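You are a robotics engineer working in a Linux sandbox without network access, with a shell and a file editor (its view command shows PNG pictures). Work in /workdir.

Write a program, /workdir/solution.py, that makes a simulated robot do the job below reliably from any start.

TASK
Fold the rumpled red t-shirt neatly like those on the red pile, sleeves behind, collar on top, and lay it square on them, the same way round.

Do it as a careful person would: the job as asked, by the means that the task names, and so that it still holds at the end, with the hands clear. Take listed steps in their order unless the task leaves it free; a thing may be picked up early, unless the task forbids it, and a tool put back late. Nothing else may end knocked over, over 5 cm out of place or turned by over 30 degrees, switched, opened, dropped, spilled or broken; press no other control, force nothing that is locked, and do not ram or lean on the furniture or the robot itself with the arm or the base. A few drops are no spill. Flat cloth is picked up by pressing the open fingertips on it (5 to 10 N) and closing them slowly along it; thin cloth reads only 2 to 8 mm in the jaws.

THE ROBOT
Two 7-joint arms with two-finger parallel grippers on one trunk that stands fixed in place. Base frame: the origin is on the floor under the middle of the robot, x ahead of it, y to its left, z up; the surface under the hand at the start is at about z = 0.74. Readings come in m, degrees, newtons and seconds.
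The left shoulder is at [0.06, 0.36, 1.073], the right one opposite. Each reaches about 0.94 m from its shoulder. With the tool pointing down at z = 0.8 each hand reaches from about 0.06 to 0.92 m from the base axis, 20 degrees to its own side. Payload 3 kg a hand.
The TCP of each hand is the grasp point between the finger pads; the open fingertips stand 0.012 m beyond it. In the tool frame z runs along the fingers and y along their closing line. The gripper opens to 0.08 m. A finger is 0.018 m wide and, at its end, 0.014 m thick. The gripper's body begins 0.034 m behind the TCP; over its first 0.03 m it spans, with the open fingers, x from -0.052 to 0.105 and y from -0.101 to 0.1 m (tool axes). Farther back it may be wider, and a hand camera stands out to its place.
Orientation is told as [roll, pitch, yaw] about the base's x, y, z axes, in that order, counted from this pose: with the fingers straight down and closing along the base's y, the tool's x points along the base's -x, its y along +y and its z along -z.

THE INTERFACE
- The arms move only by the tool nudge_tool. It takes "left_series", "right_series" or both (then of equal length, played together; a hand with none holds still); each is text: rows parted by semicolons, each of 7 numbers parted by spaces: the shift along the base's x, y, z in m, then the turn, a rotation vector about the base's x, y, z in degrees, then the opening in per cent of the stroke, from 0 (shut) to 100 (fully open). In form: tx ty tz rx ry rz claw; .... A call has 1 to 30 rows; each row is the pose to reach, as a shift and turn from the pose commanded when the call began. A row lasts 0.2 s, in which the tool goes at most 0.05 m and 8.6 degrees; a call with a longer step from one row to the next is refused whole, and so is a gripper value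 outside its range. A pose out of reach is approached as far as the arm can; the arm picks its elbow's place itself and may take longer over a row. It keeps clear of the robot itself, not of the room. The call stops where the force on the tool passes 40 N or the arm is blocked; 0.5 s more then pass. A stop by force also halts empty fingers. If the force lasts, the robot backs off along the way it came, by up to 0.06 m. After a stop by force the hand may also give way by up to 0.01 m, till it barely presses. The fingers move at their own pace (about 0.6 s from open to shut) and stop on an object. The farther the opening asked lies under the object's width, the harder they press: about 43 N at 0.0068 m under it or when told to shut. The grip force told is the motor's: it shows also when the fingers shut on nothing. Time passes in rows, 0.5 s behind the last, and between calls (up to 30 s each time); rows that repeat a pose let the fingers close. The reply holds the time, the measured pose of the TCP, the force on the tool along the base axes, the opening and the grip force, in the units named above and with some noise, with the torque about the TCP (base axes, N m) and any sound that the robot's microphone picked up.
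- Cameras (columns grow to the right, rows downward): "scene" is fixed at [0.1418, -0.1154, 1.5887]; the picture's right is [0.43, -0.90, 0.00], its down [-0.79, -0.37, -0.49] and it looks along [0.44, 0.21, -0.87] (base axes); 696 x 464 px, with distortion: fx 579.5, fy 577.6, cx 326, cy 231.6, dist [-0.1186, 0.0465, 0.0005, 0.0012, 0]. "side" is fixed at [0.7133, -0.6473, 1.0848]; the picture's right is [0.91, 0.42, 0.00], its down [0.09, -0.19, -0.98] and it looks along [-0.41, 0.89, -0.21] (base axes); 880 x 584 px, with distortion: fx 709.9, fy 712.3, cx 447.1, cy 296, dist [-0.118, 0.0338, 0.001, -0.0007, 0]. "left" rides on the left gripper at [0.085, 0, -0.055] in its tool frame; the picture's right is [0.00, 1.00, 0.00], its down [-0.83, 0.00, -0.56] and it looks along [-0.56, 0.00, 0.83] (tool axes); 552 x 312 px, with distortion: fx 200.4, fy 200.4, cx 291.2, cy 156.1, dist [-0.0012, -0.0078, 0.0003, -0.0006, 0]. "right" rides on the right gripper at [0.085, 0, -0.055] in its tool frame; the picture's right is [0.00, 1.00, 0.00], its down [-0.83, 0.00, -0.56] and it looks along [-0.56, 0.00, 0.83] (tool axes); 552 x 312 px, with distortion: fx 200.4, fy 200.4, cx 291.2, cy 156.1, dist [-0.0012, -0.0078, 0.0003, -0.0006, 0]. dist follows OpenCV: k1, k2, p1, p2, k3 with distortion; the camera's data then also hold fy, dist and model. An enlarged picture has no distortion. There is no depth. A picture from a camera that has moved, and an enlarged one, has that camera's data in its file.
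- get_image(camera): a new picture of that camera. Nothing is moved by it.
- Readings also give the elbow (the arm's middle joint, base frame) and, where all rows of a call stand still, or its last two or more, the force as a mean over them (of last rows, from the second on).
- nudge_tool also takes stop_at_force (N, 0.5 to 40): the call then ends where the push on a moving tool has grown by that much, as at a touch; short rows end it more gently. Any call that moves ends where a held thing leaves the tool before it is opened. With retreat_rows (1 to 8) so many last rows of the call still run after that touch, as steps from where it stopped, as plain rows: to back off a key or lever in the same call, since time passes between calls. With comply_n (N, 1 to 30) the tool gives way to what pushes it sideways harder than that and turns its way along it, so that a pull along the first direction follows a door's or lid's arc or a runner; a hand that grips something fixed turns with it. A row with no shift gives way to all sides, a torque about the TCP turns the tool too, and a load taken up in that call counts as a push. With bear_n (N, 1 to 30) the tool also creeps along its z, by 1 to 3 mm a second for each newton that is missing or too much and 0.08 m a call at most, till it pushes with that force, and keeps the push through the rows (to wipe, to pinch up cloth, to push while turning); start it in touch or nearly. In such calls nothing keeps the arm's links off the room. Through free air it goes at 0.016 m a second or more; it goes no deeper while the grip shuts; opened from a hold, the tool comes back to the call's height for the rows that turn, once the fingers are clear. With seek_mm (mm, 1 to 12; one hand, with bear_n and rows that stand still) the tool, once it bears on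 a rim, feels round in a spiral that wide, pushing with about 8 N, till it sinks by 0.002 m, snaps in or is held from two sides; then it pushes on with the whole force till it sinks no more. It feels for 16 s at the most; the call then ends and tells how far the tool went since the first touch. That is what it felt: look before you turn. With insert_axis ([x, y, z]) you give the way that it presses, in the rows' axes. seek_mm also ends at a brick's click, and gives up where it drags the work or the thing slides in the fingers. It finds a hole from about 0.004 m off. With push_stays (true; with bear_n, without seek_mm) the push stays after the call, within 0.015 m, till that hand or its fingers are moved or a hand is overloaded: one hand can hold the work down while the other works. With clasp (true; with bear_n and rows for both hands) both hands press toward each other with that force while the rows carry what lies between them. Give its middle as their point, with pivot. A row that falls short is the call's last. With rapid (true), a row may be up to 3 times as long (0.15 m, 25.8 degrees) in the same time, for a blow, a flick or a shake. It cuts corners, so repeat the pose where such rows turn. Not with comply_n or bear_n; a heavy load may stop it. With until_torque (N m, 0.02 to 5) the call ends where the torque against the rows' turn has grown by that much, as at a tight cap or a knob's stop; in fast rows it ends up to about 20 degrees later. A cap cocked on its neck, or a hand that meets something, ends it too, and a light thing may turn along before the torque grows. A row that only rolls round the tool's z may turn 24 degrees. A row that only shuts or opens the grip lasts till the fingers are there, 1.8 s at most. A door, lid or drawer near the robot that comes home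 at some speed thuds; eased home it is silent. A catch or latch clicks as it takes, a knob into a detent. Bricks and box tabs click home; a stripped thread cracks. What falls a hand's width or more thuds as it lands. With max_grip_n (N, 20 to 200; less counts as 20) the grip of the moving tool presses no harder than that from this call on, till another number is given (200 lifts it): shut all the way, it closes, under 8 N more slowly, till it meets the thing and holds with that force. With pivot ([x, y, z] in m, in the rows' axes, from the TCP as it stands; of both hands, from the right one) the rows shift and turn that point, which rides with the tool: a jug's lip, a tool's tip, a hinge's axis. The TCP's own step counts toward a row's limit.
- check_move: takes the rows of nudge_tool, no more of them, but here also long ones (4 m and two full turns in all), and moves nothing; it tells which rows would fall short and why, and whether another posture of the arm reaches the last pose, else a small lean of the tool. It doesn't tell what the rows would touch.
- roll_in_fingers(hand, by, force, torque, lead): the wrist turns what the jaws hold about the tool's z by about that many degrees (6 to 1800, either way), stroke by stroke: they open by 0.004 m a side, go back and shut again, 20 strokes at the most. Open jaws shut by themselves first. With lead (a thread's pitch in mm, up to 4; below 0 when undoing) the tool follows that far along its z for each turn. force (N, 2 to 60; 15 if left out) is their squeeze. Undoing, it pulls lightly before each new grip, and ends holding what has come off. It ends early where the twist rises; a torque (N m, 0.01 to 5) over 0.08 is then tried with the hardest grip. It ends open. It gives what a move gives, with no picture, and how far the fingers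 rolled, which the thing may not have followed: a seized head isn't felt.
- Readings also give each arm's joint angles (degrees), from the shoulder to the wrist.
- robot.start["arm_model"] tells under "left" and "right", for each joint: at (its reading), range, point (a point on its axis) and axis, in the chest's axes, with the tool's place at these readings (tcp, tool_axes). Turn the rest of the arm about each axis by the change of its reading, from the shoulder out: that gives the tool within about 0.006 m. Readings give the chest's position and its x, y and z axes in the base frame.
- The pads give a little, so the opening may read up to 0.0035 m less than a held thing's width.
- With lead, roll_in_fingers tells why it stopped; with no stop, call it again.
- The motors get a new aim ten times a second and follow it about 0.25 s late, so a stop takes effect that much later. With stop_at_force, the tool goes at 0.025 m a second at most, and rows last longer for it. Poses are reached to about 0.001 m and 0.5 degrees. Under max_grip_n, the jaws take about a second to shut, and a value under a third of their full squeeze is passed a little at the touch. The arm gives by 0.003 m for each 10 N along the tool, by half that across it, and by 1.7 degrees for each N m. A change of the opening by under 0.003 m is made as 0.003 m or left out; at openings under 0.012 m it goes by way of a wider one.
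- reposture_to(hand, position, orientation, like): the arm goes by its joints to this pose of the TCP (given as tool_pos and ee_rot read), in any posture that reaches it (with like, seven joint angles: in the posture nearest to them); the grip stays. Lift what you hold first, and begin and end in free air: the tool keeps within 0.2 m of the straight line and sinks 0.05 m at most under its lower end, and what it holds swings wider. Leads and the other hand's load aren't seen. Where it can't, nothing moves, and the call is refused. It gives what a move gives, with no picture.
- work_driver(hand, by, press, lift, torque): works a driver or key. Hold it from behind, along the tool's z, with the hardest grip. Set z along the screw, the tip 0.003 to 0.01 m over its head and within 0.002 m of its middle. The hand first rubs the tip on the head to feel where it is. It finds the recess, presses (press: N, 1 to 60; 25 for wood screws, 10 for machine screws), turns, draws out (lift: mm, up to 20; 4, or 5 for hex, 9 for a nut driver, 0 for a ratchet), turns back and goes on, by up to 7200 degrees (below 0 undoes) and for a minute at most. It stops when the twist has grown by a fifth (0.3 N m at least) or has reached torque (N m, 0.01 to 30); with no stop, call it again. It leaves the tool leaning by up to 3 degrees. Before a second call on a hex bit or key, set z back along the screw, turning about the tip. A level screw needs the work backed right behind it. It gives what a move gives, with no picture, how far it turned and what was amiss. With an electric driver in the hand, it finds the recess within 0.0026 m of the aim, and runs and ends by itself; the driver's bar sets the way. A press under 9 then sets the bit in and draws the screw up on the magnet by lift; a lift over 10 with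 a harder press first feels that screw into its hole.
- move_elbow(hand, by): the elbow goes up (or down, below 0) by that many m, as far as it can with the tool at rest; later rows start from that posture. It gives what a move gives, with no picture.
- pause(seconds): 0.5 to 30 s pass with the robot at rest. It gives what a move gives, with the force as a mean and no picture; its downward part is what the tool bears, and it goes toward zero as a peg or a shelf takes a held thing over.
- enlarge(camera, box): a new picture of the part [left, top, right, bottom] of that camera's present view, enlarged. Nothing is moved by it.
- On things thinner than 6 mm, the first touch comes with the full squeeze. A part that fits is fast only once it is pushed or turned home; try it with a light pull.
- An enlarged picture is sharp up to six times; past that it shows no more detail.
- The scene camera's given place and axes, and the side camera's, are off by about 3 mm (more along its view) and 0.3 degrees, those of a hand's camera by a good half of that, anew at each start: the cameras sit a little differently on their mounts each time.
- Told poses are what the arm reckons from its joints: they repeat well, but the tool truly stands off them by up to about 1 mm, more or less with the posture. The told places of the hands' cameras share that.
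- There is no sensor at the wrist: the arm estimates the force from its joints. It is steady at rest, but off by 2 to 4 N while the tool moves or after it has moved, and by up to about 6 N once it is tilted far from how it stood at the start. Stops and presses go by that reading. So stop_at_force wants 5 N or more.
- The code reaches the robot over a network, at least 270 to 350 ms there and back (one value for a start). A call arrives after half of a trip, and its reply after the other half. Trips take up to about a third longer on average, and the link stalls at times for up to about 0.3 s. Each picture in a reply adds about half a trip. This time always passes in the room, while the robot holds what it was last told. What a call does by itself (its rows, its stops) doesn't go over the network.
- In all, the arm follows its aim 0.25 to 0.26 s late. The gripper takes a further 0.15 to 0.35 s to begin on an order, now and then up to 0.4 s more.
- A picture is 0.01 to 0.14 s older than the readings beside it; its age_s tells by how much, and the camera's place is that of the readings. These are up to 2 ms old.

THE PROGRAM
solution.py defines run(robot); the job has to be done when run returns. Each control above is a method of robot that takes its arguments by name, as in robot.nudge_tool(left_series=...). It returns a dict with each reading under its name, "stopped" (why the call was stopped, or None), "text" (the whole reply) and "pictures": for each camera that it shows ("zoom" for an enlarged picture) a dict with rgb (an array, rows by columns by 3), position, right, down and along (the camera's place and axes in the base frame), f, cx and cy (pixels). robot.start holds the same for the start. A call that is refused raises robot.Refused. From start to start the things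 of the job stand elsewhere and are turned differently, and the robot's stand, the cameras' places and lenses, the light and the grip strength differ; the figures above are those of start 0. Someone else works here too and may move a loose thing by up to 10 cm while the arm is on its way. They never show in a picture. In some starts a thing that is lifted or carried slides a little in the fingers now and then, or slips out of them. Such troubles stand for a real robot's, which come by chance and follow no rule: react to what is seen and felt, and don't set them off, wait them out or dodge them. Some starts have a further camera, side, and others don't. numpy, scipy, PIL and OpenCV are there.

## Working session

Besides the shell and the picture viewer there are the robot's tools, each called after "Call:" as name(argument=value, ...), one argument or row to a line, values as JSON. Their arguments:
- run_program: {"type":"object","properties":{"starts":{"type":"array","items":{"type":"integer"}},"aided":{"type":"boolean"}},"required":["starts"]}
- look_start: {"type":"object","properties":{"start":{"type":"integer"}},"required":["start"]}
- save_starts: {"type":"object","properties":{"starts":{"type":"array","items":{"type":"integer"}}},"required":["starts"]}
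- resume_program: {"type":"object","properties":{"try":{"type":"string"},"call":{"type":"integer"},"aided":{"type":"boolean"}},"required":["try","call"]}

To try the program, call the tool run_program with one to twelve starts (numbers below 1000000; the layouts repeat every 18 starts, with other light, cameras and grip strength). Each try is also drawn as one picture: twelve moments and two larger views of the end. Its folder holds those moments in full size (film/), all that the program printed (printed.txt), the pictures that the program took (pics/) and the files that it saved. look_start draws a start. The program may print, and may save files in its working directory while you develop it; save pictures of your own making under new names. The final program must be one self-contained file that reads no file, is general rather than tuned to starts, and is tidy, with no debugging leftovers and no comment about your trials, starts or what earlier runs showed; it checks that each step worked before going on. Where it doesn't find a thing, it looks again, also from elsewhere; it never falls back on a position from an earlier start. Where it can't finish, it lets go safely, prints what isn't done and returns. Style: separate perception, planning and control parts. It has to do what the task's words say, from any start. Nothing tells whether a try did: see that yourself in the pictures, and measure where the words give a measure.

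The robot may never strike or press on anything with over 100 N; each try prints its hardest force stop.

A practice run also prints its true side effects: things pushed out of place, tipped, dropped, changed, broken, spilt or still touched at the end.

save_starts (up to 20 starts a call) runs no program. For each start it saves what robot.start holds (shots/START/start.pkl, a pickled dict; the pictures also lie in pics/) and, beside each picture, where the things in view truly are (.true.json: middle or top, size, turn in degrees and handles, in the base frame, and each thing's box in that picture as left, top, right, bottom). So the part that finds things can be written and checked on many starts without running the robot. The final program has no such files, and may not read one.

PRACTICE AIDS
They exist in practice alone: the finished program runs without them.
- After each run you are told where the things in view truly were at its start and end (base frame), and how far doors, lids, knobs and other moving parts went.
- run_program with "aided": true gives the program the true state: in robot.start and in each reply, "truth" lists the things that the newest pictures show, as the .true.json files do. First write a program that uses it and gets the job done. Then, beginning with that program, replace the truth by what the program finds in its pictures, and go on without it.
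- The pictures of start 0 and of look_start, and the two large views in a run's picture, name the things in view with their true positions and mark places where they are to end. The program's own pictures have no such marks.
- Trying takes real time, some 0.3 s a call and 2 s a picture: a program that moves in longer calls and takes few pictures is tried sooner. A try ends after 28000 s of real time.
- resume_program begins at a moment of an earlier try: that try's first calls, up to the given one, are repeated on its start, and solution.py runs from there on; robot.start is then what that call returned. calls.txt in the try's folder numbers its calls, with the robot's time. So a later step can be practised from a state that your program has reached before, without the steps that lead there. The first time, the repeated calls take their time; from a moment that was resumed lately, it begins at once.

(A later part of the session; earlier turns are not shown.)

```bash
cd /workdir && cat src/c_plan.py src/d_ctl.py
```

```text
# ---------------------------------------------------------------------------------------------------------------------
# Planning
# ---------------------------------------------------------------------------------------------------------------------

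# A pose is an array: the place of the TCP, the yaw, the fingers' lean as a level vector, and the opening in per cent.
PLACE, HEIGHT, YAW, LEAN, OPENING = slice(0, 3), 2, 3, slice(4, 6), 6

TOUCH = 0.018           # height of the TCP from which a pinch starts to press
BITE = 0.006            # a pinch closes this far inside the cloth's edge
DEEP_BITE = 0.011       # or this far, to get the layers that lie under it too
GATHERED = 0.018        # the cloth that a pinch draws into the jaws
PINCH_OPENING, RELEASE_OPENING = 42, 45
FINGER_SPAN = 0.048     # between the fingertips' middles at that opening
CAMERA = np.array([-0.085, 0, 0.055])       # from the TCP of an upright hand with no yaw
SIDE_BY_SIDE = {"left": -90, "right": 90}   # yaws at which the hands close along x, cameras apart
ROBOT_SHOULDER = {hand: np.array([0.06, 0.36 * SIDE[hand], 1.073]) for hand in HANDS}
UPPER_ARM, FOREARM = 0.327, 0.393
LOW_REACH, HIGH_REACH, INNER_REACH = 0.85, 0.915, 0.36
ELBOW_ROOM = 0.39       # the left elbow stays within this y, clear of what stands beside the robot

# The shirt is folded with its collar near on the left, so that neither arm has to reach over the other hand.
FOLDING_ANGLES = 135, 142, 149

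# A two-handed or one-handed move with cloth: where each hand pinches, its path, and the heading it leaves along.
Move = namedtuple("Move", "pinches paths onward")


def pose(point, z, yaw, opening=0, lean=(0, 0)):
    return np.array([point[0], point[1], z, yaw, lean[0], lean[1], opening], float)


def changed(start, shift=(0, 0), rise=0, opening=None):
    end = start + np.r_[shift, rise, 0, 0, 0, 0]
    if opening is not None:
        end[OPENING] = opening
    return end


def rotation(target):
    lean_x, lean_y = target[LEAN]
    tilt = Rotation.from_rotvec([lean_y, -lean_x, 0], degrees=True)
    return tilt * Rotation.from_euler("z", target[YAW], degrees=True)


def bearing(hand, point):
    return heading(point[:2] - ROBOT_SHOULDER[hand][:2])


def reach_margin(hand, target):
    """How far the arm stays from being stretched, from being folded up and from bending its wrist back; negative
    beyond these limits."""
    back = rotation(target).apply([0, 0, 1])
    flange = target[PLACE] + 0.207 * back - ROBOT_SHOULDER[hand]
    towards = np.array([-flange @ back, np.linalg.norm(np.cross(flange, back)) - 0.088])
    wrist = np.linalg.norm(towards)
    forearm = np.degrees(np.arccos(min((FOREARM ** 2 + wrist ** 2 - UPPER_ARM ** 2) / (2 * FOREARM * wrist), 1)))
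    return min(0.702 - wrist, wrist - 0.245, (heading(towards) - forearm - 3) / 500)


def clears_table(target):
    """Whether the gripper's body and camera stay above the table."""
    body = rotation(target).apply([(x, y, 0.034) for x in (-0.105, 0.052) for y in (-0.1, 0.1)])
    return target[HEIGHT] + body[:, 2].min() > TABLE_Z + 0.01


def posture(hand, target):
    """Joint angles with the elbow straight above the arm, where it keeps clear of the room."""
    direction = bearing(hand, target)
    return [-SIDE[hand] * direction, 15, 0, 120, 0, 45, SIDE[hand] * (target[YAW] - direction)]


def leaned(hand, target, toward, wish=0, least=-15, most=25):
    """The pose with its fingers leaning along a heading, as near to the wished angle as reach allows."""
    options = [pose(target, target[HEIGHT], target[YAW], target[OPENING], angle * unit(toward))
               for angle in sorted(np.arange(least, most + 1, 2.5), key=lambda a: abs(a - wish))]
    return max(options, key=lambda option: (clears_table(option), min(reach_margin(hand, option), 0)))


def reachable(hand, target, most=30):
    return leaned(hand, target, bearing(hand, target), most=most)


def in_reach(hand, target):
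    return target if reach_margin(hand, target) >= 0 else reachable(hand, target)


def within_reach(poses):
    return all(reach_margin(hand, target) >= 0 for hand, target in poses.items())


def alike(poses, others):
    return all(distance(poses[hand][:2], others[hand][:2]) < 0.05 for hand in poses)


def lifted(hand, start, rise):
    """A pose above another. Close to the shoulder it lies further out, or the elbow would swing back into the room."""
    out = max(0.42 - distance(start[:2], ROBOT_SHOULDER[hand][:2]), 0)
    return in_reach(hand, changed(start, out * unit(bearing(hand, start)), rise))


def closing_yaw(hand, point, line, near):
    """The yaw within the wrist's range at which the fingers close along a line, nearest to a given yaw."""
    yaws = wrap(line - 90) + np.arange(-360, 361, 180)
    wrist = SIDE[hand] * (yaws - bearing(hand, point))
    return min(yaws[(wrist > -198) & (wrist < 105)], key=lambda yaw: abs(yaw - near))


def on_table(point, site):
    """The nearest point at which the fingers have the table under them."""
    return np.array([max(point[0], site.near + 0.01), point[1]])


def over_edge(top, site):
    """Whether a shoulder lies too close to the table's edge to be pinched."""
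    return min(edge.point[0] for edge in top.edges.values()) < site.near + 0.005


def up_from_hem(hand, corner, least):
    """How far up its side a hem corner is pinched: further where the corner itself is out of reach."""
    return np.clip(least + 1.5 * (distance(corner, ROBOT_SHOULDER[hand][:2]) - LOW_REACH), least, 0.07)


def pinch_pose(hand, point, inward, near_yaw, wish=0, thickness=0, floor=TABLE_Z):
    """A pinch that closes along a heading, with the inner fingertip on cloth of some thickness and the outer one on
    the floor. Beyond that the hand leans only about the closing line: a positive lean lowers its camera. At the end
    of its reach it also turns the line."""
    options = []
    for turn in (0, 15, -15, 30, -30, 45, -45):
        yaw = closing_yaw(hand, point, inward + turn, near_yaw)
        upright = pose(point, floor + TOUCH + thickness, yaw, PINCH_OPENING)
        options.append(leaned(hand, upright, yaw, wish, least=-25, most=15))
        options[-1][LEAN] += np.degrees(thickness / FINGER_SPAN) * unit(inward + turn)
    return max(options, key=lambda option: min(reach_margin(hand, option), 0))


def pair_pinches(points, lines):
    """Pinches for both hands that will be side by side once their line is turned along y. Hands that are close
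    together lean apart, and one that has the other arm reaching past it leans back."""
    turn = wrap(90 - heading(points["left"] - points["right"]))
    span = distance(*points.values())
    apart, passing = 10 if span < 0.2 else 0, 40 if span < 0.27 else 52
    return {hand: pinch_pose(hand, points[hand], lines[hand], SIDE_BY_SIDE[hand] - turn,
                             15 if -SIDE[hand] * turn > passing else apart) for hand in HANDS}


def viewpoint(hand, point, height):
    """A pose from which the hand's camera looks down on a point, past the open fingers."""
    target = pose((0, 0), 0, SIDE_BY_SIDE[hand], 100, (0, 15 * SIDE[hand]))
    target[PLACE] = at(point + (0, 0.06 * SIDE[hand]), TABLE_Z + height) - rotation(target).apply(CAMERA)
    target[:2] = max(target[0], 0.36), SIDE[hand] * max(SIDE[hand] * target[1], -0.15)
    while reach_margin(hand, target) < 0 and target[0] > 0.36:
        target[0] -= 0.01
    return target


def parking(hand):
    return pose((0.42, 0.32 * SIDE[hand]), 1.16, SIDE_BY_SIDE[hand], 100)


def best_frame(site, angles, footprint, reaches):
    """Where a footprint lies clear on the table with some of its points (hand, point, limit) in reach. The first of
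    the angles is preferred."""
    origins = np.stack(np.meshgrid(np.arange(0.2, 0.9, 0.005), np.arange(-0.4, 0.4, 0.005)), axis=-1).reshape(-1, 2)
    options = []
    for angle in angles:
        turned = Frame(0, angle)
        low, high = origins + turned.world(footprint).min(axis=0), origins + turned.world(footprint).max(axis=0)
        clearance = np.minimum(low[:, 1] - site.right, site.left - high[:, 1])
        cost = (np.maximum(site.near + 0.015 - low[:, 0], 0) + 2 * np.maximum(0.03 - clearance, 0)
                + 0.1 * np.maximum(0.07 - clearance, 0) + 0.0003 * abs(angle - angles[0]))
        for hand, point, limit in reaches:
            way = np.linalg.norm(origins + turned.world(point) - ROBOT_SHOULDER[hand][:2], axis=1)
            cost += 3 * np.maximum(way - limit, 0) + 3 * np.maximum(INNER_REACH - way, 0) + 0.02 * way ** 4
        cost += np.maximum(0.315 - low[:, 0], 0)
        options.append((cost.min(), Frame(origins[cost.argmin()], angle)))
    return min(options, key=lambda option: option[0])[1]


def lay_profile(drop):
    """Way gone and height over the surface for a hand that lays down what hangs from it."""
    return [(0, drop + 0.045), (0, drop + 0.005), (0.035, drop - 0.055), (drop - 0.068, 0.06), (drop + 0.01, 0.022)]


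def lay_pose(hand, point, height, turn):
    return reachable(hand, pose(point, TABLE_Z + height, SIDE_BY_SIDE[hand] + turn), most=30 if height < 0.1 else 65)


def plan_side_hang(cuff, hem, site):
    """Hangs the shirt by a cuff and a hem corner and lays it out away from the robot."""
    cuff_hand = "left" if cuff.point[1] > hem.point[1] else "right"
    hem_hand, side = OTHER[cuff_hand], SIDE[cuff_hand]
    up = up_from_hem(hem_hand, hem.point, 0.009)
    points = {cuff_hand: on_table(cuff.point + 0.011 * unit(cuff.along) + BITE * unit(cuff.inward), site),
              hem_hand: on_table(hem.point + 0.008 * unit(hem.along) + up * unit(hem.inward), site)}
    pinches = pair_pinches(points, {cuff_hand: cuff.inward, hem_hand: hem.along})
    profile = lay_profile(0.425)
    travel = profile[-1][0]
    footprint = np.array([(-0.035, 0), (0.11, 0), (0.28, 0.07), (0.47, 0.01), (0.38, -0.30), (0.11, -0.24)]) * (1, side)
    frame = best_frame(site, side * np.array([20, 10, 0]), footprint,
                       [(cuff_hand, (0, 0), HIGH_REACH), (cuff_hand, footprint[3], LOW_REACH - 0.02),
                        (hem_hand, footprint[4], LOW_REACH - 0.02), (hem_hand, footprint[1], LOW_REACH)])
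    span = min(0.288, 1.3 * distance(*points.values()))
    paths = {cuff_hand: [lay_pose(cuff_hand, frame.world((way, 0)), height, frame.angle) for way, height in profile],
             hem_hand: [lay_pose(hem_hand, frame.world((way - 0.09 * way / travel, -span * side)),
                                 height - 0.05 * (1 - way / travel), frame.angle) for way, height in profile]}
    return Move(pinches, paths, frame.angle)


def plan_shoulder_hang(top, site):
    """Hangs the shirt by its shoulders and lays it out towards the robot, where it is to be folded."""
    angle = heading(top.edges[1].point - top.edges[-1].point) - 90
    left_side = 1 if abs(wrap(angle)) < 90 else -1
    edges = {hand: top.edges[left_side * SIDE[hand]] for hand in HANDS}
    points = {hand: on_table(edge.point - BITE * unit(edge.outward), site) for hand, edge in edges.items()}
    pinches = pair_pinches(points, {hand: angle + 180 + np.clip(wrap(edge.outward - angle), -45, 45)
                                    for hand, edge in edges.items()})
    across = min(distance(*points.values()) / 2 + 0.008, HANGER[1])
    profile = [(way - LENGTH - 0.022, height) for way, height in lay_profile(LENGTH + HANGER[0])]
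    footprint = [(along, side * out) for side in (1, -1) for along, out in [*TOP_EDGE[-4:], (-LENGTH, HALF_WIDTH)]]
    goal = best_frame(site, FOLDING_ANGLES, footprint,
                      [("left", (-LENGTH, -across), HIGH_REACH), ("right", (-LENGTH + 0.05, -HALF_WIDTH), LOW_REACH),
                       ("left", (-0.12, 0.2), LOW_REACH), ("right", (profile[-1][0], across), LOW_REACH)])
    paths = {hand: [lay_pose(hand, goal.world((along, -SIDE[hand] * across)), height, goal.angle - 180)
                    for along, height in profile] for hand in HANDS}
    return Move(pinches, paths, goal.angle)


def arc(hand, start, point, rise):
    """Poses that carry a pinched edge over a fold to a point."""
    poses = []
    for angle in np.linspace(0, np.pi, 9)[1:]:
        step = (1 - np.cos(angle)) / 2 * (at(point, TABLE_Z + 0.026) - start[PLACE])
        poses.append(in_reach(hand, changed(start, step[:2], step[2] + rise * np.sin(angle), 0)))
    return poses


def room(point, right):
    """How far a point lies to the left of the right arm, and that direction."""
    aside = unit(bearing("right", right) + 90)
    return (point - ROBOT_SHOULDER["right"])[:2] @ aside, aside


def give_room(left, right):
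    """The left hand's pose, leaned away from the right forearm where that reaches closely past it."""
    gap, aside = room(left[PLACE] + rotation(left).apply([0, 0, 0.25]), right)
    lean = np.clip(np.degrees((0.19 - gap) / 0.25), 0, 18)
    return pose(left, left[HEIGHT], left[YAW], left[OPENING], left[LEAN] - lean * aside)


def plan_side_fold(shirt, body, width, site):
    """Folds a side over the back by its sleeve and its hem corner, for a packet of some width. The second side makes
    up for what the first came out too wide or too narrow. Where the right arm is in its way, the left hand waits."""
    frame, side = body.frame, -1 if 1 in body.folded else 1
    local = frame.local(shirt.outline) * (1, side)
    sleeve = local[(local[:, 0] > -0.17) & (local[:, 0] < -0.105)]
    up = up_from_hem("right", frame.world((-LENGTH, side * HALF_WIDTH)), 0.014)
    hem = frame.local(shirt.edge_near(frame.world((-LENGTH + up, side * (HALF_WIDTH + 0.01)))).point) * (1, side)
    inward, pinches, paths = frame.angle - 90 * side, {}, {}
    for hand, edge, yaw, wish, line in (
            ("left", sleeve[sleeve[:, 1].argmax()], frame.angle - 180, 15, width / 2 + 0.008),
            ("right", hem, frame.angle, 0, width / 2 + 0.001)):
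        point = on_table(frame.world((edge - (0, BITE)) * (1, side)), site)
        along, across = frame.local(point) * (1, side) + (0, BITE)
        if body.folded:
            first_side = -local[np.abs(local[:, 0] - along) < 0.04, 1].min()
            line = np.clip(width + 0.003 - first_side, line - 0.012, line + 0.012)
        flap = max(across - line, 0.03)
        pinches[hand] = pinch_pose(hand, point, inward, yaw, wish)
        goal = frame.world((along, side * (across - 2 * flap + GATHERED)))
        paths[hand] = arc(hand, pinches[hand], goal, 0.72 * (flap - 0.012))
    left, right = paths["left"], paths["right"]
    if room(left[-1][PLACE], right[-1])[0] > 0.15:
        paths["left"] = [give_room(*poses) for poses in zip(left, right)]
    else:
        paths["left"] = [*np.linspace(changed(pinches["left"], opening=0), left[1], len(right) + 1)[1:], *left[2:]]
    return Move(pinches, paths, inward)


def plan_half_fold(strip, frame, site):
    """Folds the collar end over the hem, by the shoulders. A strip whose hem is out of reach is drawn nearer first.
    The hands lean apart, and the left one is turned in to keep its forearm from the right one."""
    local = frame.local(strip.outline)
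    top = local[(local[:, 0] > -0.08) & (local[:, 0] < -0.04), 1]
    draw = max(0, distance(frame.world((-0.34, -0.07)), ROBOT_SHOULDER["left"][:2]) - 0.795)
    onward, pinches, paths = frame.angle - 180, {}, {}
    for hand, turn, inset, wish in ("left", -20, 0.011, 15), ("right", 0, 0.016, 10):
        side = -SIDE[hand]
        across = side * max(np.max(side * top) - inset, 0.066)
        aside = np.abs(local[:, 1] - across)
        along = local[aside < max(aside.min(), 0.002) + 0.001, 0].max()
        point = on_table(frame.world((along - DEEP_BITE, across)), site)
        pinches[hand] = pinch_pose(hand, point, onward + turn, SIDE_BY_SIDE[hand] + onward, wish, 0.004)
        drawn = changed(pinches[hand], draw * unit(frame.angle), 0.012, 0)
        goal = frame.world((draw - LENGTH - along + GATHERED, across + CREEP))
        paths[hand] = [drawn, *arc(hand, drawn, goal, 0.116)]
    return Move(pinches, paths, onward)


# A packet drawn by a corner follows like a trailer, with its axle this far behind the hand and its collar this far
# round from the course. Its top half creeps a little towards the hand.
TRAILER, LEAD, CREEP = 0.15, 140, 0.007
# The axle's way still to go, the hand's height over the table, and how much nearer that brings the hand to the axle.
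# The hand is highest where the packet's far half climbs the pile, which it would otherwise push along.
CLIMB = np.array([(0, 0.15, 0.05), (0.04, 0.145, 0.047), (0.085, 0.12, 0.035), (0.14, 0.085, 0.018),
                  (0.225, 0.075, 0.015), (0.30, 0.035, 0)])


def fold_corner(packet, pile, side):
    """The left hand's pinch at a corner of a packet's fold, and where the hand is to let go of it on the pile."""
    corner = np.array((DEEP_BITE, side * (packet.width / 2 - 0.015)))
    point = packet.frame.world(corner)
    on_pile = cv2.pointPolygonTest(pile.corners(0.01).astype(np.float32), tuple(point), False) > 0
    pinch = pinch_pose("left", point, packet.frame.angle, packet.frame.angle + 90 * side, thickness=0.009,
                       floor=PILE_Z if on_pile else TABLE_Z)
    return pinch, packet.laid_on(pile).frame.world(corner + (GATHERED, 0))


def plan_transfer(packet, pile, site):
    """Draws the packet onto the pile by the left corner of its fold, on a curve that ends as straight as there is
    room for."""
    pinch, end = fold_corner(packet, pile, 1)
    course = pile.frame.angle + LEAD
    first, last = pinch[:2] - TRAILER * unit(packet.frame.angle + LEAD), end - TRAILER * unit(course)

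    def holding(point, height, direction):
        yaw = min(pinch[YAW] + wrap(direction - LEAD - packet.frame.angle), bearing("left", point) + 105)
        return reachable("left", pose(point, TABLE_Z + height, yaw))

    share = np.linspace(0, 1, 31)[:, None]
    for run_up in np.linspace(min(0.3, 0.6 * distance(first, last)), 0.03, 12):
        bend = last - run_up * unit(course)
        track = (1 - share) ** 2 * first + 2 * share * (1 - share) * bend + share ** 2 * last
        directions = heading(((1 - share) * (bend - first) + share * (last - bend)).T)
        to_go = np.r_[np.cumsum(np.linalg.norm(np.diff(track[::-1], axis=0), axis=1))[::-1], 0]
        heights, nearer = (np.interp(to_go, CLIMB[:, 0], CLIMB[:, k]) for k in (1, 2))
        path = [holding(axle + (TRAILER - near) * unit(direction), height, direction)
                for axle, near, height, direction in zip(track, nearer, heights, directions)][2:]
        if all(reach_margin("left", step) >= 0 and step[0] < site.far - 0.13 for step in path):
            break
    path += [holding(end - back * unit(course), height, course) for back, height in ((0.02, 0.11), (0, 0.07))]
    return Move({"left": pinch}, {"left": [changed(pinch, opening=0), *path]}, pile.frame.angle + 180)


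def plan_tug(packet, pile):
    """Draws the corner of the fold that lags most to its place on the pile, and a little further where the other
    corner is well beyond its own. Gives None where pulling doesn't help."""
    lags = (packet.laid_on(pile).corners() - packet.corners())[:2] @ pile.frame.axes.T
    pulls = {side: np.array([min(along - max(ahead - 0.008, 0) / 2, 0), side * max(side * across, 0)])
             for side, (along, across), ahead in zip((1, -1), lags, lags[::-1, 0])}
    side = max(pulls, key=lambda key: np.linalg.norm(pulls[key]))
    if np.linalg.norm(pulls[side]) < 0.012:
        return None
    pinch, _ = fold_corner(packet, pile, side)
    end = pinch[:2] + (pulls[side] + (GATHERED, 0)) @ pile.frame.axes
    yaw = min(pinch[YAW] + wrap(pile.frame.angle - packet.frame.angle), bearing("left", end) + 100)
    path = [changed(pinch, rise=0.015, opening=0), pose(end, PILE_Z + 0.045, yaw), pose(end, PILE_Z + 0.03, yaw)]
    return Move({"left": pinch}, {"left": [in_reach("left", step) for step in path]}, pile.frame.angle + 180)


# ---------------------------------------------------------------------------------------------------------------------
# Control
# ---------------------------------------------------------------------------------------------------------------------

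class Trouble(Exception):
    """A step didn't work; the job lets go, looks and goes on from what it sees."""


class Arms:
    """Moves the hands through absolute poses and takes pictures."""
    ROW_WAY, ROW_TURN, CALL_ROWS = 0.047, 8.3, 30

    def __init__(self, robot):
        self.robot, self.readings = robot, robot.start
        self.yaw = {hand: -60 * SIDE[hand] for hand in HANDS}
        self.opening = {hand: min(100, self.gap(hand) / 0.0008) * (self.gap(hand) > 0.009) for hand in HANDS}

    def gap(self, hand):
        return self.readings[hand + "_finger_gap"]

    def holds(self, hand, thickness=0.0007):
        return self.opening[hand] == 0 and self.gap(hand) > thickness

    def pose(self, hand):
        turned = Rotation.from_euler("xyz", self.readings[hand + "_ee_rot"], degrees=True)
        fingers = turned.apply([0, 0, -1])
        lean = np.degrees(np.arccos(np.clip(-fingers[2], -1, 1))) * unit(heading(fingers))
        now = pose(self.readings[hand + "_tool_pos"], self.readings[hand + "_tool_pos"][2], 0, self.opening[hand], lean)
        yaw = heading((rotation(now).inv() * turned).apply([1, 0, 0]))
        now[YAW] = self.yaw[hand] + wrap(yaw - self.yaw[hand])
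        return now

    @staticmethod
    def series(start, rows):
        back = rotation(start).inv()
        return ";".join("%.4f %.4f %.4f %.2f %.2f %.2f %.1f" % (
            *(row - start)[PLACE], *(rotation(row) * back).as_rotvec(degrees=True), row[OPENING]) for row in rows)

    def play(self, rows, **options):
        """Runs rows of poses; raises Trouble where they are stopped or fall short."""
        for first in range(0, len(next(iter(rows.values()))), self.CALL_ROWS):
            part = {hand: poses[first:first + self.CALL_ROWS] for hand, poses in rows.items()}
            texts = {hand + "_series": self.series(rows[hand][first - 1] if first else self.pose(hand), poses)
                     for hand, poses in part.items()}
            try:
                self.readings = self.robot.nudge_tool(**texts, **options)
            except self.robot.Refused as refusal:
                raise Trouble(f"a move was refused: {refusal}") from refusal
            for hand, poses in part.items():
                self.yaw[hand], self.opening[hand] = poses[-1][YAW], poses[-1][OPENING]
            if self.readings["stopped"]:
                raise Trouble(f"a move was stopped: {self.readings['stopped']}")
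            if "out of reach" in self.readings["text"]:
                raise Trouble("a move fell short")

    def move(self, paths, way=ROW_WAY, settle=0, **options):
        """Takes the hands together through equally many poses, by straight lines."""
        rows = {hand: [self.pose(hand)] for hand in paths}
        for targets in zip(*paths.values()):
            steps = [target - rows[hand][-1] for hand, target in zip(paths, targets)]
            count = int(max(max(np.linalg.norm(step[PLACE]) / way,
                                (abs(step[YAW]) + np.linalg.norm(step[LEAN])) / self.ROW_TURN) for step in steps)) + 1
            for hand, target in zip(paths, targets):
                rows[hand].extend(np.linspace(rows[hand][-1], target, count + 1)[1:])
        self.play({hand: poses[1:] + poses[-1:] * settle for hand, poses in rows.items()}, **options)

    def reposture(self, hand, target):
        """Takes an arm by its joints to a pose, with its elbow up."""
        try:
            self.readings = self.robot.reposture_to(
                hand=hand, position=target[PLACE].tolist(), like=[float(q) for q in posture(hand, target)],
                orientation=rotation(target).as_euler("xyz", degrees=True).tolist())
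        except self.robot.Refused as refusal:
            raise Trouble(f"the {hand} arm finds no way: {refusal}") from refusal
        self.yaw[hand] = target[YAW]
        if self.readings["stopped"]:
            raise Trouble(f"a move was stopped: {self.readings['stopped']}")

    def go(self, hand, target):
        """Takes a hand through free air to a pose."""
        if self.pose(hand)[HEIGHT] < PILE_Z + 0.05:
            self.move({hand: [lifted(hand, self.pose(hand), 0.09)]})
        if np.abs(self.pose(hand) - target)[:OPENING] @ [1, 1, 1, 0.001, 0.001, 0.001] > 0.008:
            self.reposture(hand, target)

    def keep_elbow_in(self):
        """Brings the left elbow back above its arm where it has drifted outward."""
        if self.readings["left_elbow"][1] > ELBOW_ROOM:
            self.reposture("left", self.pose("left"))

    def open(self, hands, opening):
        rows = {hand: [changed(self.pose(hand), opening=opening)] for hand in hands if self.opening[hand] != opening}
        if rows:
            self.play(rows)

    def pinch(self, poses, middle):
        """Presses the open fingertips on the cloth and closes them. A hand that gets too little tries again, nearer
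        to the garment's middle."""
        trying = poses
        for attempt in range(3):
            if attempt:
                self.move({hand: [changed(self.pose(hand), opening=PINCH_OPENING), changed(target, rise=0.02)]
                           for hand, target in trying.items()}, way=0.01)
            self.move({hand: [target] for hand, target in trying.items()}, way=0.035)
            closing = {hand: [self.pose(hand)] * 2 + [changed(self.pose(hand), opening=0)] for hand in trying}
            self.play(closing, bear_n=7)
            trying = {hand: changed(target, 0.006 * unit(heading(middle - target[:2])))
                      for hand, target in trying.items() if not self.holds(hand, 0.0014)}
            if not trying:
                break
        self.check_hold(poses)

    def check_hold(self, hands):
        for hand in hands:
            if not self.holds(hand):
                raise Trouble(f"the {hand} hand holds no cloth")

    def carry(self, paths, ends, **options):
        """Moves with cloth in the hands. Where only one of two loses it, the other still takes it to its end pose."""
        try:
            self.move(paths, **options)
            self.check_hold(paths)
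        except Trouble:
            if len(paths) == 2 and self.holds("left") != self.holds("right"):
                self.move({hand: [ends[hand]] for hand in paths}, way=0.03)
            raise

    def release(self, hands, onward, stroke):
        """Opens the hands, each about its inner finger, strokes the freed edge flat along a heading, and lifts off."""
        paths = {}
        for hand in hands:
            opened = changed(self.pose(hand), 0.0004 * RELEASE_OPENING * unit(onward), opening=RELEASE_OPENING)
            paths[hand] = [in_reach(hand, changed(opened, way * unit(onward), rise))
                           for way, rise in ((0, 0), (0, 0), (stroke, 0), (stroke, 0.035))]
            paths[hand].append(lifted(hand, paths[hand][-1], 0.055))
        self.move(paths, way=0.02)

    def let_go(self):
        """Opens the hands where they are and takes them up. An arm that was stopped first gets its elbow clear."""
        for hand in HANDS if self.readings["stopped"] else ():
            with suppress(self.robot.Refused):
                self.readings = self.robot.move_elbow(hand=hand, by=0.15)
        for hand in HANDS:
            with suppress(Trouble):
                self.open([hand], RELEASE_OPENING)
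                if self.pose(hand)[HEIGHT] < PILE_Z + 0.1:
                    raised = in_reach(hand, changed(self.pose(hand), rise=0.035))
                    self.move({hand: [raised, lifted(hand, raised, 0.055)]})

    def picture(self, camera):
        return self.robot.get_image(camera=camera)["pictures"][camera]

    def close_up(self, camera, picture, points):
        """An enlarged picture of the part of a camera's view that holds the points."""
        pixels, size = project(picture, points), np.array(picture["rgb"].shape[1::-1])
        low, high = np.clip(pixels.min(axis=0), 0, size - 20), np.clip(pixels.max(axis=0), 20, size)
        return self.robot.enlarge(camera=camera, box=[int(k) for k in (*low, *high)])["pictures"]["zoom"]
```

```bash
cd /workdir && cat src/e_job.py
```

```text
# ---------------------------------------------------------------------------------------------------------------------
# The job
# ---------------------------------------------------------------------------------------------------------------------

class Job:
    """Looks, takes the shirt one step further from the state it is seen in, and looks again."""
    ROUNDS = 36
    LOOKOUTS = np.array([(0.55, -0.03), (0.7, 0.1), (0.45, -0.15), (0.45, 0.1)])

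    def __init__(self, robot):
        self.arms = Arms(robot)
        self.shirt_at = self.pile_at = self.site = self.pile = None
        self.as_seen = None     # the table in the fixed camera at the last look
        self.carried = None     # the packet, once it is on its way to the pile
        self.spent = []         # pairs of places by which the shirt was just hung, or couldn't be
        self.hangs = self.hangs_in_a_row = self.alarms = self.tugs = 0
        self.undone = "the shirt and the pile aren't found"

    # Looking

    def pictures_from(self, point, height):
        """Takes a hand above a point, the nearer one if it can. Gives it, and the pictures of its camera and the
        other hand's."""
        for hand in HANDS if point[1] > 0.13 else HANDS[::-1]:
            with suppress(Trouble):
                self.arms.go(OTHER[hand], parking(OTHER[hand]))
                self.arms.go(hand, viewpoint(hand, point, height))
                self.arms.open([hand], 100)
                self.as_seen = table_view([self.arms.picture("scene")])
                return hand, [self.arms.picture(hand), self.arms.picture(OTHER[hand])]
            if self.arms.readings["stopped"]:
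                break
        raise Trouble("neither hand gets to a place to look from")

    def detail(self, hand, picture, garment, z, without=None):
        """The garment again, from an enlarged picture."""
        low, high = garment.outline.min(axis=0) - 0.03, garment.outline.max(axis=0) + 0.03
        box = np.array([(x, y, z) for x in (low[0], high[0]) for y in (low[1], high[1])])
        garments = TopView([self.arms.close_up(hand, picture, box), picture], z, low, high).garments(without)
        if not garments:
            raise Trouble("the cloth doesn't show in the enlarged picture")
        return garments[0]

    def survey(self):
        """Finds the pile by its print, the shirt, and the clear part of the table."""
        for lookout in self.LOOKOUTS:
            _, pictures = self.pictures_from(lookout, 0.53)
            garments = table_view(pictures).garments()
            if len(garments) >= 2:
                pile = max(garments, key=Garment.print_area)
                shirt = next(garment for garment in garments if garment is not pile)
                self.shirt_at, self.pile_at = shirt.centre, pile.centre
                self.arms.go("right", parking("right"))
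                self.site = find_site(table_view([self.arms.picture("right"), *pictures]), shirt, pile)
                return self.measure_pile()
        raise Trouble("the shirt and the pile aren't both in view")

    def look(self):
        """The shirt from close by. It is looked for where it should be, then from elsewhere."""
        for lookout in self.LOOKOUTS:
            aimed = self.shirt_at
            hand, pictures = self.pictures_from(aimed, 0.53)
            view = table_view(pictures)
            pile, *others = sorted(view.garments(), key=lambda g: distance(g.centre, self.pile_at)) or [None]
            if others:
                self.pile_at, self.site = pile.centre, self.site._replace(left=pile.outline[:, 1].min())
            touched = None if others else self.pile
            shirt = max(others or view.garments(touched), key=lambda g: g.area, default=None)
            self.shirt_at = shirt.centre if shirt else lookout
            if shirt and distance(shirt.centre, aimed) < 0.09:
                return self.detail(hand, pictures[0], shirt, CLOTH_Z, touched)
        raise Trouble("the shirt isn't in view")

    def look_at_pile(self, z):
        """The pile's top from close by, and whether another garment lies apart from it."""
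        for _ in range(3):
            aimed = self.pile_at
            hand, pictures = self.pictures_from(aimed - (0, 0.05), 0.45)
            garments = TopView(pictures[:1], z, aimed - 0.35, aimed + 0.35, 0.002).garments()
            pile = min(garments, key=lambda g: distance(g.centre, aimed), default=None)
            self.pile_at = pile.centre if pile else aimed + (0.05, 0)
            if pile and distance(pile.centre, aimed) < 0.06:
                return self.detail(hand, pictures[0], pile, z), len(table_view(pictures[:1]).garments()) > 1
        raise Trouble("the pile isn't in view")

    def measure_pile(self):
        pile = measure_packet(self.look_at_pile(PILE_Z - 0.005)[0])
        if not pile:
            raise Trouble("the pile's edges aren't made out")
        self.pile = pile

    # Steps

    def take(self, pinches, middle):
        """Pinches the cloth, unless something has been moved since the last look."""
        for hand in HANDS:
            if hand not in pinches:
                self.arms.go(hand, parking(hand))
        for hand in sorted(pinches, reverse=True):
            self.arms.go(hand, lifted(hand, pinches[hand], 0.09))
        self.arms.open(pinches, PINCH_OPENING)
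        if self.alarms < 3 and self.as_seen.differs(table_view([self.arms.picture("scene")])):
            self.alarms, self.spent = self.alarms + 1, []
            raise Trouble("something on the table has been moved")
        self.alarms = 0
        self.arms.pinch(pinches, middle)

    def hang_and_lay(self, shirt, move):
        arms, paths = self.arms, move.paths
        ends = {hand: path[-1] for hand, path in paths.items()}
        self.take(move.pinches, shirt.centre)
        self.shirt_at = np.mean([path[k][:2] for path in paths.values() for k in (0, -1)], axis=0)
        slack = (paths["right"][0] - paths["left"][0])[:2] * 0.055
        rise = {hand: np.linspace(changed(arms.pose(hand), rise=0.11), changed(paths[hand][0], SIDE[hand] * slack), 7)
                for hand in HANDS}
        close_by = distance(paths["left"][0][:2], ROBOT_SHOULDER["left"][:2]) < 0.45
        for stage in ([0, 3], [4], [5], [6]) if close_by else ([0, 6],):
            arms.carry({hand: rise[hand][stage] for hand in HANDS}, ends)
            arms.keep_elbow_in()
        arms.carry({hand: paths[hand][:1] for hand in HANDS}, ends, way=0.008, settle=3)
        arms.carry({hand: paths[hand][1:] for hand in HANDS}, ends, way=0.03)
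        arms.release(HANDS, move.onward, 0.025)
        self.spent = [ends]

    def carry_out(self, move, middle, way, stroke):
        """Takes the cloth along the paths and lets it go. A hand that is done first makes way for the other; one that
        is left alone by a slip lays the cloth back where it took it."""
        paths = move.paths
        ends = {hand: changed(pinch, -0.01 * unit(move.onward), 0.008, 0) for hand, pinch in move.pinches.items()}
        self.take(move.pinches, middle)
        while paths:
            count = min(map(len, paths.values()))
            self.arms.carry({hand: path[:count] for hand, path in paths.items()}, ends, way=way)
            done = [hand for hand in paths if len(paths[hand]) == count]
            self.arms.release(done, move.onward, stroke)
            paths = {hand: path[count:] for hand, path in paths.items() if hand not in done}
            if paths:
                self.arms.go(done[0], parking(done[0]))

    def spread(self, shirt, top, face_down):
        """Hangs the shirt up and lays it out. It is hung by its shoulders where that leaves it face down, but not
        again and again, and not again where its collar is tucked under. Else it is hung by a side."""
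        self.undone = "the shirt doesn't lie flat and isn't folded"
        if top and (abs(wrap(top.frame.angle)) > 90) == face_down:
            tucked = shirt.gaps(top.frame, NECK_EDGE).mean() > 0.007 or over_edge(top, self.site)
            if self.hangs_in_a_row < (1 if tucked else 3):
                self.hangs, self.hangs_in_a_row = self.hangs + 1, self.hangs_in_a_row + 1
                return self.hang_and_lay(shirt, plan_shoulder_hang(top, self.site))
        self.hangs_in_a_row = 0
        for corners in chain(side_corners(shirt, top.frame, face_down) if top else (), cuff_and_hem_corners(shirt)):
            move = plan_side_hang(*corners, self.site)
            if within_reach(move.pinches) and not any(alike(move.pinches, places) for places in self.spent):
                self.spent.append(move.pinches)
                return self.hang_and_lay(shirt, move)
        self.spent = []
        raise Trouble("the shirt shows no corners to lift it by")

    def fold(self, shirt, body):
        self.undone, self.spent, self.hangs_in_a_row = "the shirt is only partly folded", [], 0
        if len(body.folded) < 2:
            self.carry_out(plan_side_fold(shirt, body, self.pile.width, self.site), shirt.centre, 0.03, 0.005)
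        else:
            self.carry_out(plan_half_fold(shirt, body.frame, self.site), shirt.centre, 0.03, 0.005)
            self.shirt_at = body.frame.world((-0.75 * LENGTH, 0))

    def transfer(self, shirt, packet):
        self.undone = "the folded shirt isn't on the pile"
        self.measure_pile()
        self.carried = packet
        self.carry_out(plan_transfer(packet, self.pile, self.site), shirt.centre, 0.02, 0)

    def square_up(self, heap):
        """Checks how the packet lies on the pile and draws it straighter. Tells whether no more is to be done."""
        packet = find_on_pile(heap, self.pile, self.carried)
        pile = pile_under(heap, self.pile, packet)
        misfit = max(packet.misfit(pile), overhang(heap, pile) - 0.003)
        self.undone = f"the shirt lies {misfit:.3f} m off the pile's edges" if misfit > 0.025 else None
        if misfit > 0.12:
            move = plan_transfer(packet, pile, self.site)
        else:
            move = plan_tug(packet, pile) if misfit > 0.018 and self.tugs < 4 else None
        if not move:
            return True
        self.tugs += 1
        self.carry_out(move, packet.corners().mean(axis=0), 0.012, 0)
        return False

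    def advance(self):
        """Takes the next step. Tells whether no more is to be done."""
        if not self.pile:
            self.survey()
        if self.carried:
            heap, apart = self.look_at_pile(PILE_Z + 0.012)
            if not apart:
                return self.square_up(heap)
        shirt = self.look()
        packet = measure_packet(shirt) if shirt.area < 0.045 else None
        if packet and packet.resembles(self.pile):
            self.transfer(shirt, packet)
            return False
        self.carried = None
        face_down = shirt.print_area() < 0.0002
        body = find_open_body(shirt) or find_folded_body(shirt, self.pile.width / 2 + 0.003, FOLDING_ANGLES[1])
        top = top_of(shirt, body.frame) if body and not body.folded else find_top(shirt)
        placed = body and face_down and abs(wrap(body.frame.angle - FOLDING_ANGLES[1])) < 20
        if placed and (body.smooth or body.straight and (self.hangs >= 3 or over_edge(top, self.site))):
            self.fold(shirt, body)
        else:
            self.spread(shirt, top, face_down)
        return False

    def run(self):
        for _ in range(self.ROUNDS):
            try:
                if self.advance():
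                    break
            except Trouble as trouble:
                print(f"Letting go to look again: {trouble}.")
                self.arms.let_go()
            except (ValueError, IndexError, self.arms.robot.Refused) as error:
                print(f"Looking again, as the picture was of no use: {error}.")
                self.arms.let_go()
        for hand in HANDS:
            with suppress(Trouble):
                self.arms.go(hand, parking(hand))
        print(f"Not done: {self.undone}." if self.undone else "The shirt lies folded on the pile.")


def run(robot):
    Job(robot).run()
```

```bash
cd /workdir && cat dev/dbg.py && cat pe.py && cat pl.py && cat te.py && ls runs | tail -15 && ls runs/043_start387 && tail -30 runs/043_start387/log.txt
```

```text
# ---- development wrapper ----
import time as _time, traceback as _tb, inspect as _insp
_T0=_time.time()
def log(*a):
    with open('log.txt','a') as f: print(*a,file=f)
def _fmt(v):
    if isinstance(v,np.ndarray): return '('+' '.join('%.3f'%x for x in v.ravel()[:8])+')'
    if isinstance(v,(float,np.floating)): return '%.4f'%v if abs(v)<1 else '%.1f'%v
    if isinstance(v,dict): return '{'+', '.join('%s:%s'%(str(k)[:1] if isinstance(k,str) else k,_fmt(x)) for k,x in v.items())+'}'
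    if isinstance(v,(tuple,list)): return type(v).__name__[0]+'['+' '.join(_fmt(x) for x in v)+']'
    if isinstance(v,Garment): return 'G(%s a%.3f p%.1f)'%(_fmt(v.centre),v.area,v.print_area()*1e4)
    return str(v)[:30]
_play=Arms.play
def _lplay(s,rows,**o):
    tag='/'.join([f.function for f in _insp.stack()[1:4] if f.function not in('move','w','carry')][:2])
    try: _play(s,rows,**o)
    finally:
        l=s.readings; f=lambda v,n=3:' '.join('%.*f'%(n,x) for x in v)
        log('[%s] t=%.1f real=%.0f %s'%(tag,l['time_s'],_time.time()-_T0,l['stopped'] or ''))
        for h in HANDS:
            if h in rows: log('   ',h[0],f(l[h+'_tool_pos']),'|',f(s.pose(h)[3:6],0),'| F',f(l[h+'_wrist_force'],0),'| gap %.1f'%(l[h+'_finger_gap']*1e3),'| el',f(l[h+'_elbow'],2),'| q',f(l[h+'_joint angles'],0))
        extra=[x for x in l['text'].split('\n') if not x.startswith(('left_','right_','time_s','chest','left joints','right joints','stopped in'))]
        if extra: log('    !!',extra)
Arms.play=_lplay
_go=Arms.go
def _lgo(s,h,t):
    t0=s.readings['time_s']
    try: _go(s,h,t)
    finally:
        l=s.readings; f=lambda v,n=3:' '.join('%.*f'%(n,x) for x in v)
        if l['time_s']!=t0:
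            log('[go] t=%.1f real=%.0f %s'%(l['time_s'],_time.time()-_T0,l['stopped'] or ''))
            log('   ',h[0],f(l[h+'_tool_pos']),'|',f(s.pose(h)[3:6],0),'| F',f(l[h+'_wrist_force'],0),'| gap %.1f'%(l[h+'_finger_gap']*1e3),'| el',f(l[h+'_elbow'],2),'| q',f(l[h+'_joint angles'],0))
            extra=[x for x in l['text'].split('\n') if not x.startswith(('left_','right_','time_s','chest','left joints','right joints','stopped in'))]
            if extra: log('    !!',extra)
Arms.go=_lgo
def _trace(fn):
    def w(*a,**k):
        r=fn(*a,**k); log('>',fn.__name__,_fmt(r)[:200]); return r
    return w
for _n in [n for n in list(globals()) if n.startswith(('find_','measure_','plan_','fit_'))]: globals()[_n]=_trace(globals()[_n])
_n_img=[0]
_detail=Job.detail
def _ldetail(s,*a,**k):
    g=_detail(s,*a,**k); _n_img[0]+=1
    if g is not None:
        log('> detail',_n_img[0],_fmt(g))
        np.savez_compressed('v%02d.npz'%_n_img[0],rgb=g.view.rgb.astype(np.uint8),low=g.view.low,red=g.view.red,table=g.view.table)
    return g
Job.detail=_ldetail

_run=Job.run
def _lrun(s):
    try: _run(s)
    except Exception as e:
        log('EXC',_tb.format_exc()[-900:]); print('EXC',repr(e)[:150])
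Job.run=_lrun
_close=Arms.close_up
def _lclose(s,camera,picture,points):
    pixels, size = project(picture, points), np.array(picture["rgb"].shape[1::-1])
    low, high = np.clip(pixels.min(axis=0), 0, size - 20), np.clip(pixels.max(axis=0), 20, size)
    r=s.robot.enlarge(camera=camera, box=[int(k) for k in (*low, *high)])
    if r.get('truth'):
        T=r['truth'] if isinstance(r['truth'],list) else r['truth']['things']
        log('> truth',' | '.join(sorted('%s %s %s'%(t['name'][:3],t['centre'],t.get('top_z',t.get('yaw'))) for t in T if 'shirt' in t['name'])))
    return r["pictures"]["zoom"]
Arms.close_up=_lclose
def _ldiff(s,o):
    a=ndimage.binary_opening(s.red & o.table | s.table & o.red, iterations=2).sum()*s.cell**2; log('> swapped %.5f'%a); return _diff(s,o)
_diff=TopView.differs; TopView.differs=_ldiff
# pe.py runs: last view in the frame of the last measured pile -> view/a.png
exec(open('/workdir/pl.py').read().split("tiles=[]")[0])
num=lambda l:[float(x) for x in re.findall(r'-?\d+\.\d+',l)]
tiles=[]
for pat in sys.argv[1:]:
  for d in sorted(glob.glob('runs/'+pat)):
    L=open(d+'/log.txt').read().split('\n'); k=[i for i,l in enumerate(L) if l.startswith('> find_on_pile')]
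    if not k: continue
    p=num([l for l in L[:k[-1]] if l.startswith('> measure_packet P')][-1]); F=Frame(np.array(p[:2]),p[2])
    tiles.append(draw(garment(sorted(glob.glob(d+'/v*.npz'))[-1]),F,p[3:5],d[5:]))
C=6; tiles+=[tiles[0]*0]*(-len(tiles)%C if len(tiles)>C else 0)
cv2.imwrite('view/a.png',np.vstack([np.hstack(tiles[i:i+C]) for i in range(0,len(tiles),C)])[...,::-1])
# pl.py runs: placement on the pile, drawn in the pile's frame -> view/a.png
import sys,glob,re,json
for f in ('a_head','b_see'): exec(open(f'/workdir/src/{f}.py').read())
def load_view(f):
    z=np.load(f); v=TopView.__new__(TopView); v.low=z['low']; v.cell=0.001; v.rgb=z['rgb'].astype(np.float32); v.red=z['red']; v.table=z['table']; return v
def garment(f): return max(load_view(f).garments(),key=lambda g:g.area)
def ring(g):
    p=g.print_points(); c=np.median(p,axis=0)
    for _ in range(3):
        q=p[np.linalg.norm(p-c,axis=1)<0.06]; c=(q.max(0)+q.min(0))/2
    return c
def draw(g,F,box,t):
    S=1150; a,b=np.meshgrid(np.arange(0.235,-0.03,-1/S),np.arange(0.125,-0.125,-1/S),indexing='ij'); w=F.world(np.stack([a,b],-1))
    rgb=g.view.rgb*(190/np.percentile(g.view.rgb[...,0],90)); c=((w-g.view.low)*1000).astype(np.float32)
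    im=np.clip(cv2.remap(rgb,c[...,1],c[...,0],cv2.INTER_CUBIC),0,255).astype(np.uint8)
    for l,c in ((0,-1),(0,1),(box[0],1),(box[0],-1)): cv2.drawMarker(im,(int((0.125-c*box[1]/2)*S),int((0.235-l)*S)),(0,255,255),0,9)
    cv2.putText(im,t,(3,12),0,.42,(255,255,255)); return im
tiles=[]; both='-p' in sys.argv
for pat in sys.argv[1:]:
  for d in sorted(glob.glob('runs/'+pat)):
    L=open(d+'/log.txt').read().split('\n'); k=[i for i,l in enumerate(L) if l.startswith('> plan_transfer')]
    if not k: continue
    n=[int(l.split()[2]) for l in L[:k[0]] if l.startswith('> detail')][-1]; fs=sorted(glob.glob(d+'/v*.npz'))
    if len(fs)<=n: continue
    pk,pile,end=garment(fs[n-2]),garment(fs[n-1]),garment(fs[-1]); A,B=measure_packet(pk),measure_packet(pile)
    loc=B.frame.local(end.outline); r0,r1=A.frame.local(ring(pk)),B.frame.local(ring(end))
    side=lambda a,s:(s*loc[np.abs(loc[:,0]-a)<0.012,1]).max()-B.width/2
    print('%s hd%4.0f turn%4.0f pk %.0fx%.0f ring0 %3.0f %3.0f ring1 %3.0f %3.0f | L %3.0f %3.0f R %3.0f %3.0f fold %3.0f top %3.0f'%(d[5:],B.frame.angle,B.frame.angle-A.frame.angle,A.length*1e3,A.width*1e3,*(r0*1e3),*(r1*1e3),*(1e3*np.array([side(0.03,1),side(0.15,1),side(0.03,-1),side(0.15,-1),-loc[:,0].min(),loc[:,0].max()-B.length]))),*[l[2:] for l in L if l.startswith(('> P ','> shirt'))][-2:])
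    if both: tiles.append(draw(pk,A.frame,(B.length,B.width),d[5:]))
    tiles.append(draw(end,B.frame,(B.length,B.width),d[5:]))
C=6; tiles+=[tiles[0]*0]*(-len(tiles)%C if len(tiles)>C else 0)
cv2.imwrite('view/a.png',np.vstack([np.hstack(tiles[i:i+C]) for i in range(0,len(tiles),C)])[...,::-1])
# te.py runs: errors right after the transfer and at the end, in the pile's frame
exec(open('/workdir/pl.py').read().split("tiles=[]")[0])
num=lambda l:[float(x) for x in re.findall(r'-?\d+\.\d+',l)]
for pat in sys.argv[1:]:
  for d in sorted(glob.glob('runs/'+pat)):
    L=open(d+'/log.txt').read().split('\n'); k=[i for i,l in enumerate(L) if l.startswith('> plan_transfer')]
    if not k: continue
    n=[int(l.split()[2]) for l in L[:k[0]] if l.startswith('> detail')][-1]; fs=sorted(glob.glob(d+'/v*.npz'))
    if len(fs)<=n: continue
    A,B=measure_packet(garment(fs[n-2])),measure_packet(garment(fs[n-1]))
    out='%s hd%4.0f turn%4.0f dist %.2f pk %.0fx%.0f'%(d[5:],B.frame.angle,B.frame.angle-A.frame.angle,distance(A.frame.origin,B.frame.origin),A.length*1e3,A.width*1e3)
    for f in fs[n:]:
        try: P=find_on_pile(garment(f),B,A)
        except Exception as e: out+=' | ?'; continue
        mid=B.frame.local(P.corners().mean(0))-(B.length/2,0)
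        out+=' | ang%3.0f mid %3.0f %3.0f mis %2.0f'%(wrap(P.frame.angle-B.frame.angle),*(mid*1e3),P.misfit(B)*1e3)
    print(out)
040_start366
041_start361
042_start376
043_start379
043_start383
043_start384
043_start385
043_start386
043_start387
043_start389
043_start390
043_start391
043_start392
043_start394
043_start395
calls.txt
film
film.png
log.txt
pics
printed.txt
solution.py
v01.npz
v02.npz
v03.npz
v04.npz
v05.npz
v06.npz
v07.npz
v08.npz
v09.npz
v10.npz
    r 0.420 -0.320 1.160 | 90 -0 0 | F -1 -3 0 | gap 80.1 | el -0.06 -0.38 1.38 | q 7 -36 -1 140 -0 76 -83
[go] t=238.8 real=1080 
    l 0.658 0.383 1.115 | -90 -0 15 | F -3 1 1 | gap 36.4 | el 0.18 0.35 1.38 | q 14 8 -13 103 -14 70 -84
[open/pictures_from] t=240.9 real=1082 
    l 0.657 0.383 1.115 | -90 0 15 | F -1 1 1 | gap 79.4 | el 0.18 0.35 1.38 | q 14 8 -13 103 -14 70 -84
> detail 9 G((0.650 0.431) a0.030 p36.7)
> measure_packet P[F[(0.570 0.387) 29.0] 0.1895 0.1700 (0.004 0.013 0.005 0.014 0.008 0.020 0.009 0.021) (0.002 0.057 0.004 0.060 0.006 0.064 0.008 0.067)]
> plan_transfer M[{l:(0.652 0.069 0.767 45.000 7.596 -7.596 42.000)} {l:l[(0.652 0.069 0.767 45.000 7.596 -7.596 0.000) (0.791 0.104 0.775 6.045 0.000 -0.000 0.000) (0.807 0.134 0.775 7.174 0.000 -0.000 0.000) (0.822
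[go] t=248.4 real=1097 
    l 0.652 0.069 0.858 | 45 8 -8 | F -0 1 -1 | gap 79.4 | el 0.27 0.25 1.30 | q 31 32 -5 110 13 28 61
[open/take] t=249.9 real=1099 
    l 0.652 0.070 0.857 | 45 8 -8 | F -1 1 -2 | gap 33.9 | el 0.27 0.25 1.30 | q 31 32 -5 110 13 28 61
> swapped 0.00000
[pinch/take] t=252.1 real=1107 
    l 0.652 0.068 0.767 | 45 7 -8 | F -2 2 0 | gap 33.9 | el 0.30 0.23 1.25 | q 29 43 -3 107 15 20 59
[pinch/take] t=254.7 real=1136 
    l 0.655 0.067 0.762 | 45 8 -8 | F -2 2 7 | gap 6.3 | el 0.30 0.23 1.24 | q 29 44 -2 106 15 20 59
[carry_out] t=268.4 real=1271 
    l 0.557 0.468 0.806 | 117 -0 -0 | F 1 2 1 | gap 5.6 | el 0.26 0.35 1.33 | q 13 24 -22 134 22 25 89
[release/carry_out] t=270.9 real=1289 
    l 0.541 0.459 0.896 | 117 -0 -0 | F -1 0 -1 | gap 35.3 | el 0.18 0.36 1.38 | q 20 8 -31 139 8 34 100
[go] t=276.3 real=1296 
    l 0.649 0.374 1.115 | -90 0 15 | F -1 2 0 | gap 35.3 | el 0.17 0.35 1.38 | q 14 6 -12 105 -15 70 -82
[open/pictures_from] t=277.9 real=1298 
    l 0.649 0.373 1.115 | -90 0 15 | F -1 2 0 | gap 79.8 | el 0.17 0.35 1.38 | q 14 6 -12 105 -15 70 -82
> detail 10 G((0.654 0.440) a0.036 p35.3)
> find_on_pile P[F[(0.572 0.386) 35.0] 0.1841 0.1827 (0.022 -0.032 0.021 -0.031 0.021 -0.030 0.020 -0.030) (0.010 -0.092 0.007 -0.089 0.005 -0.086 0.002 -0.083)]
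> plan_tug None
[go] t=283.1 real=1310 
    l 0.420 0.320 1.160 | -90 -0 0 | F 0 1 -0 | gap 79.8 | el -0.06 0.38 1.38 | q 7 -36 -0 139 -0 76 -84
```

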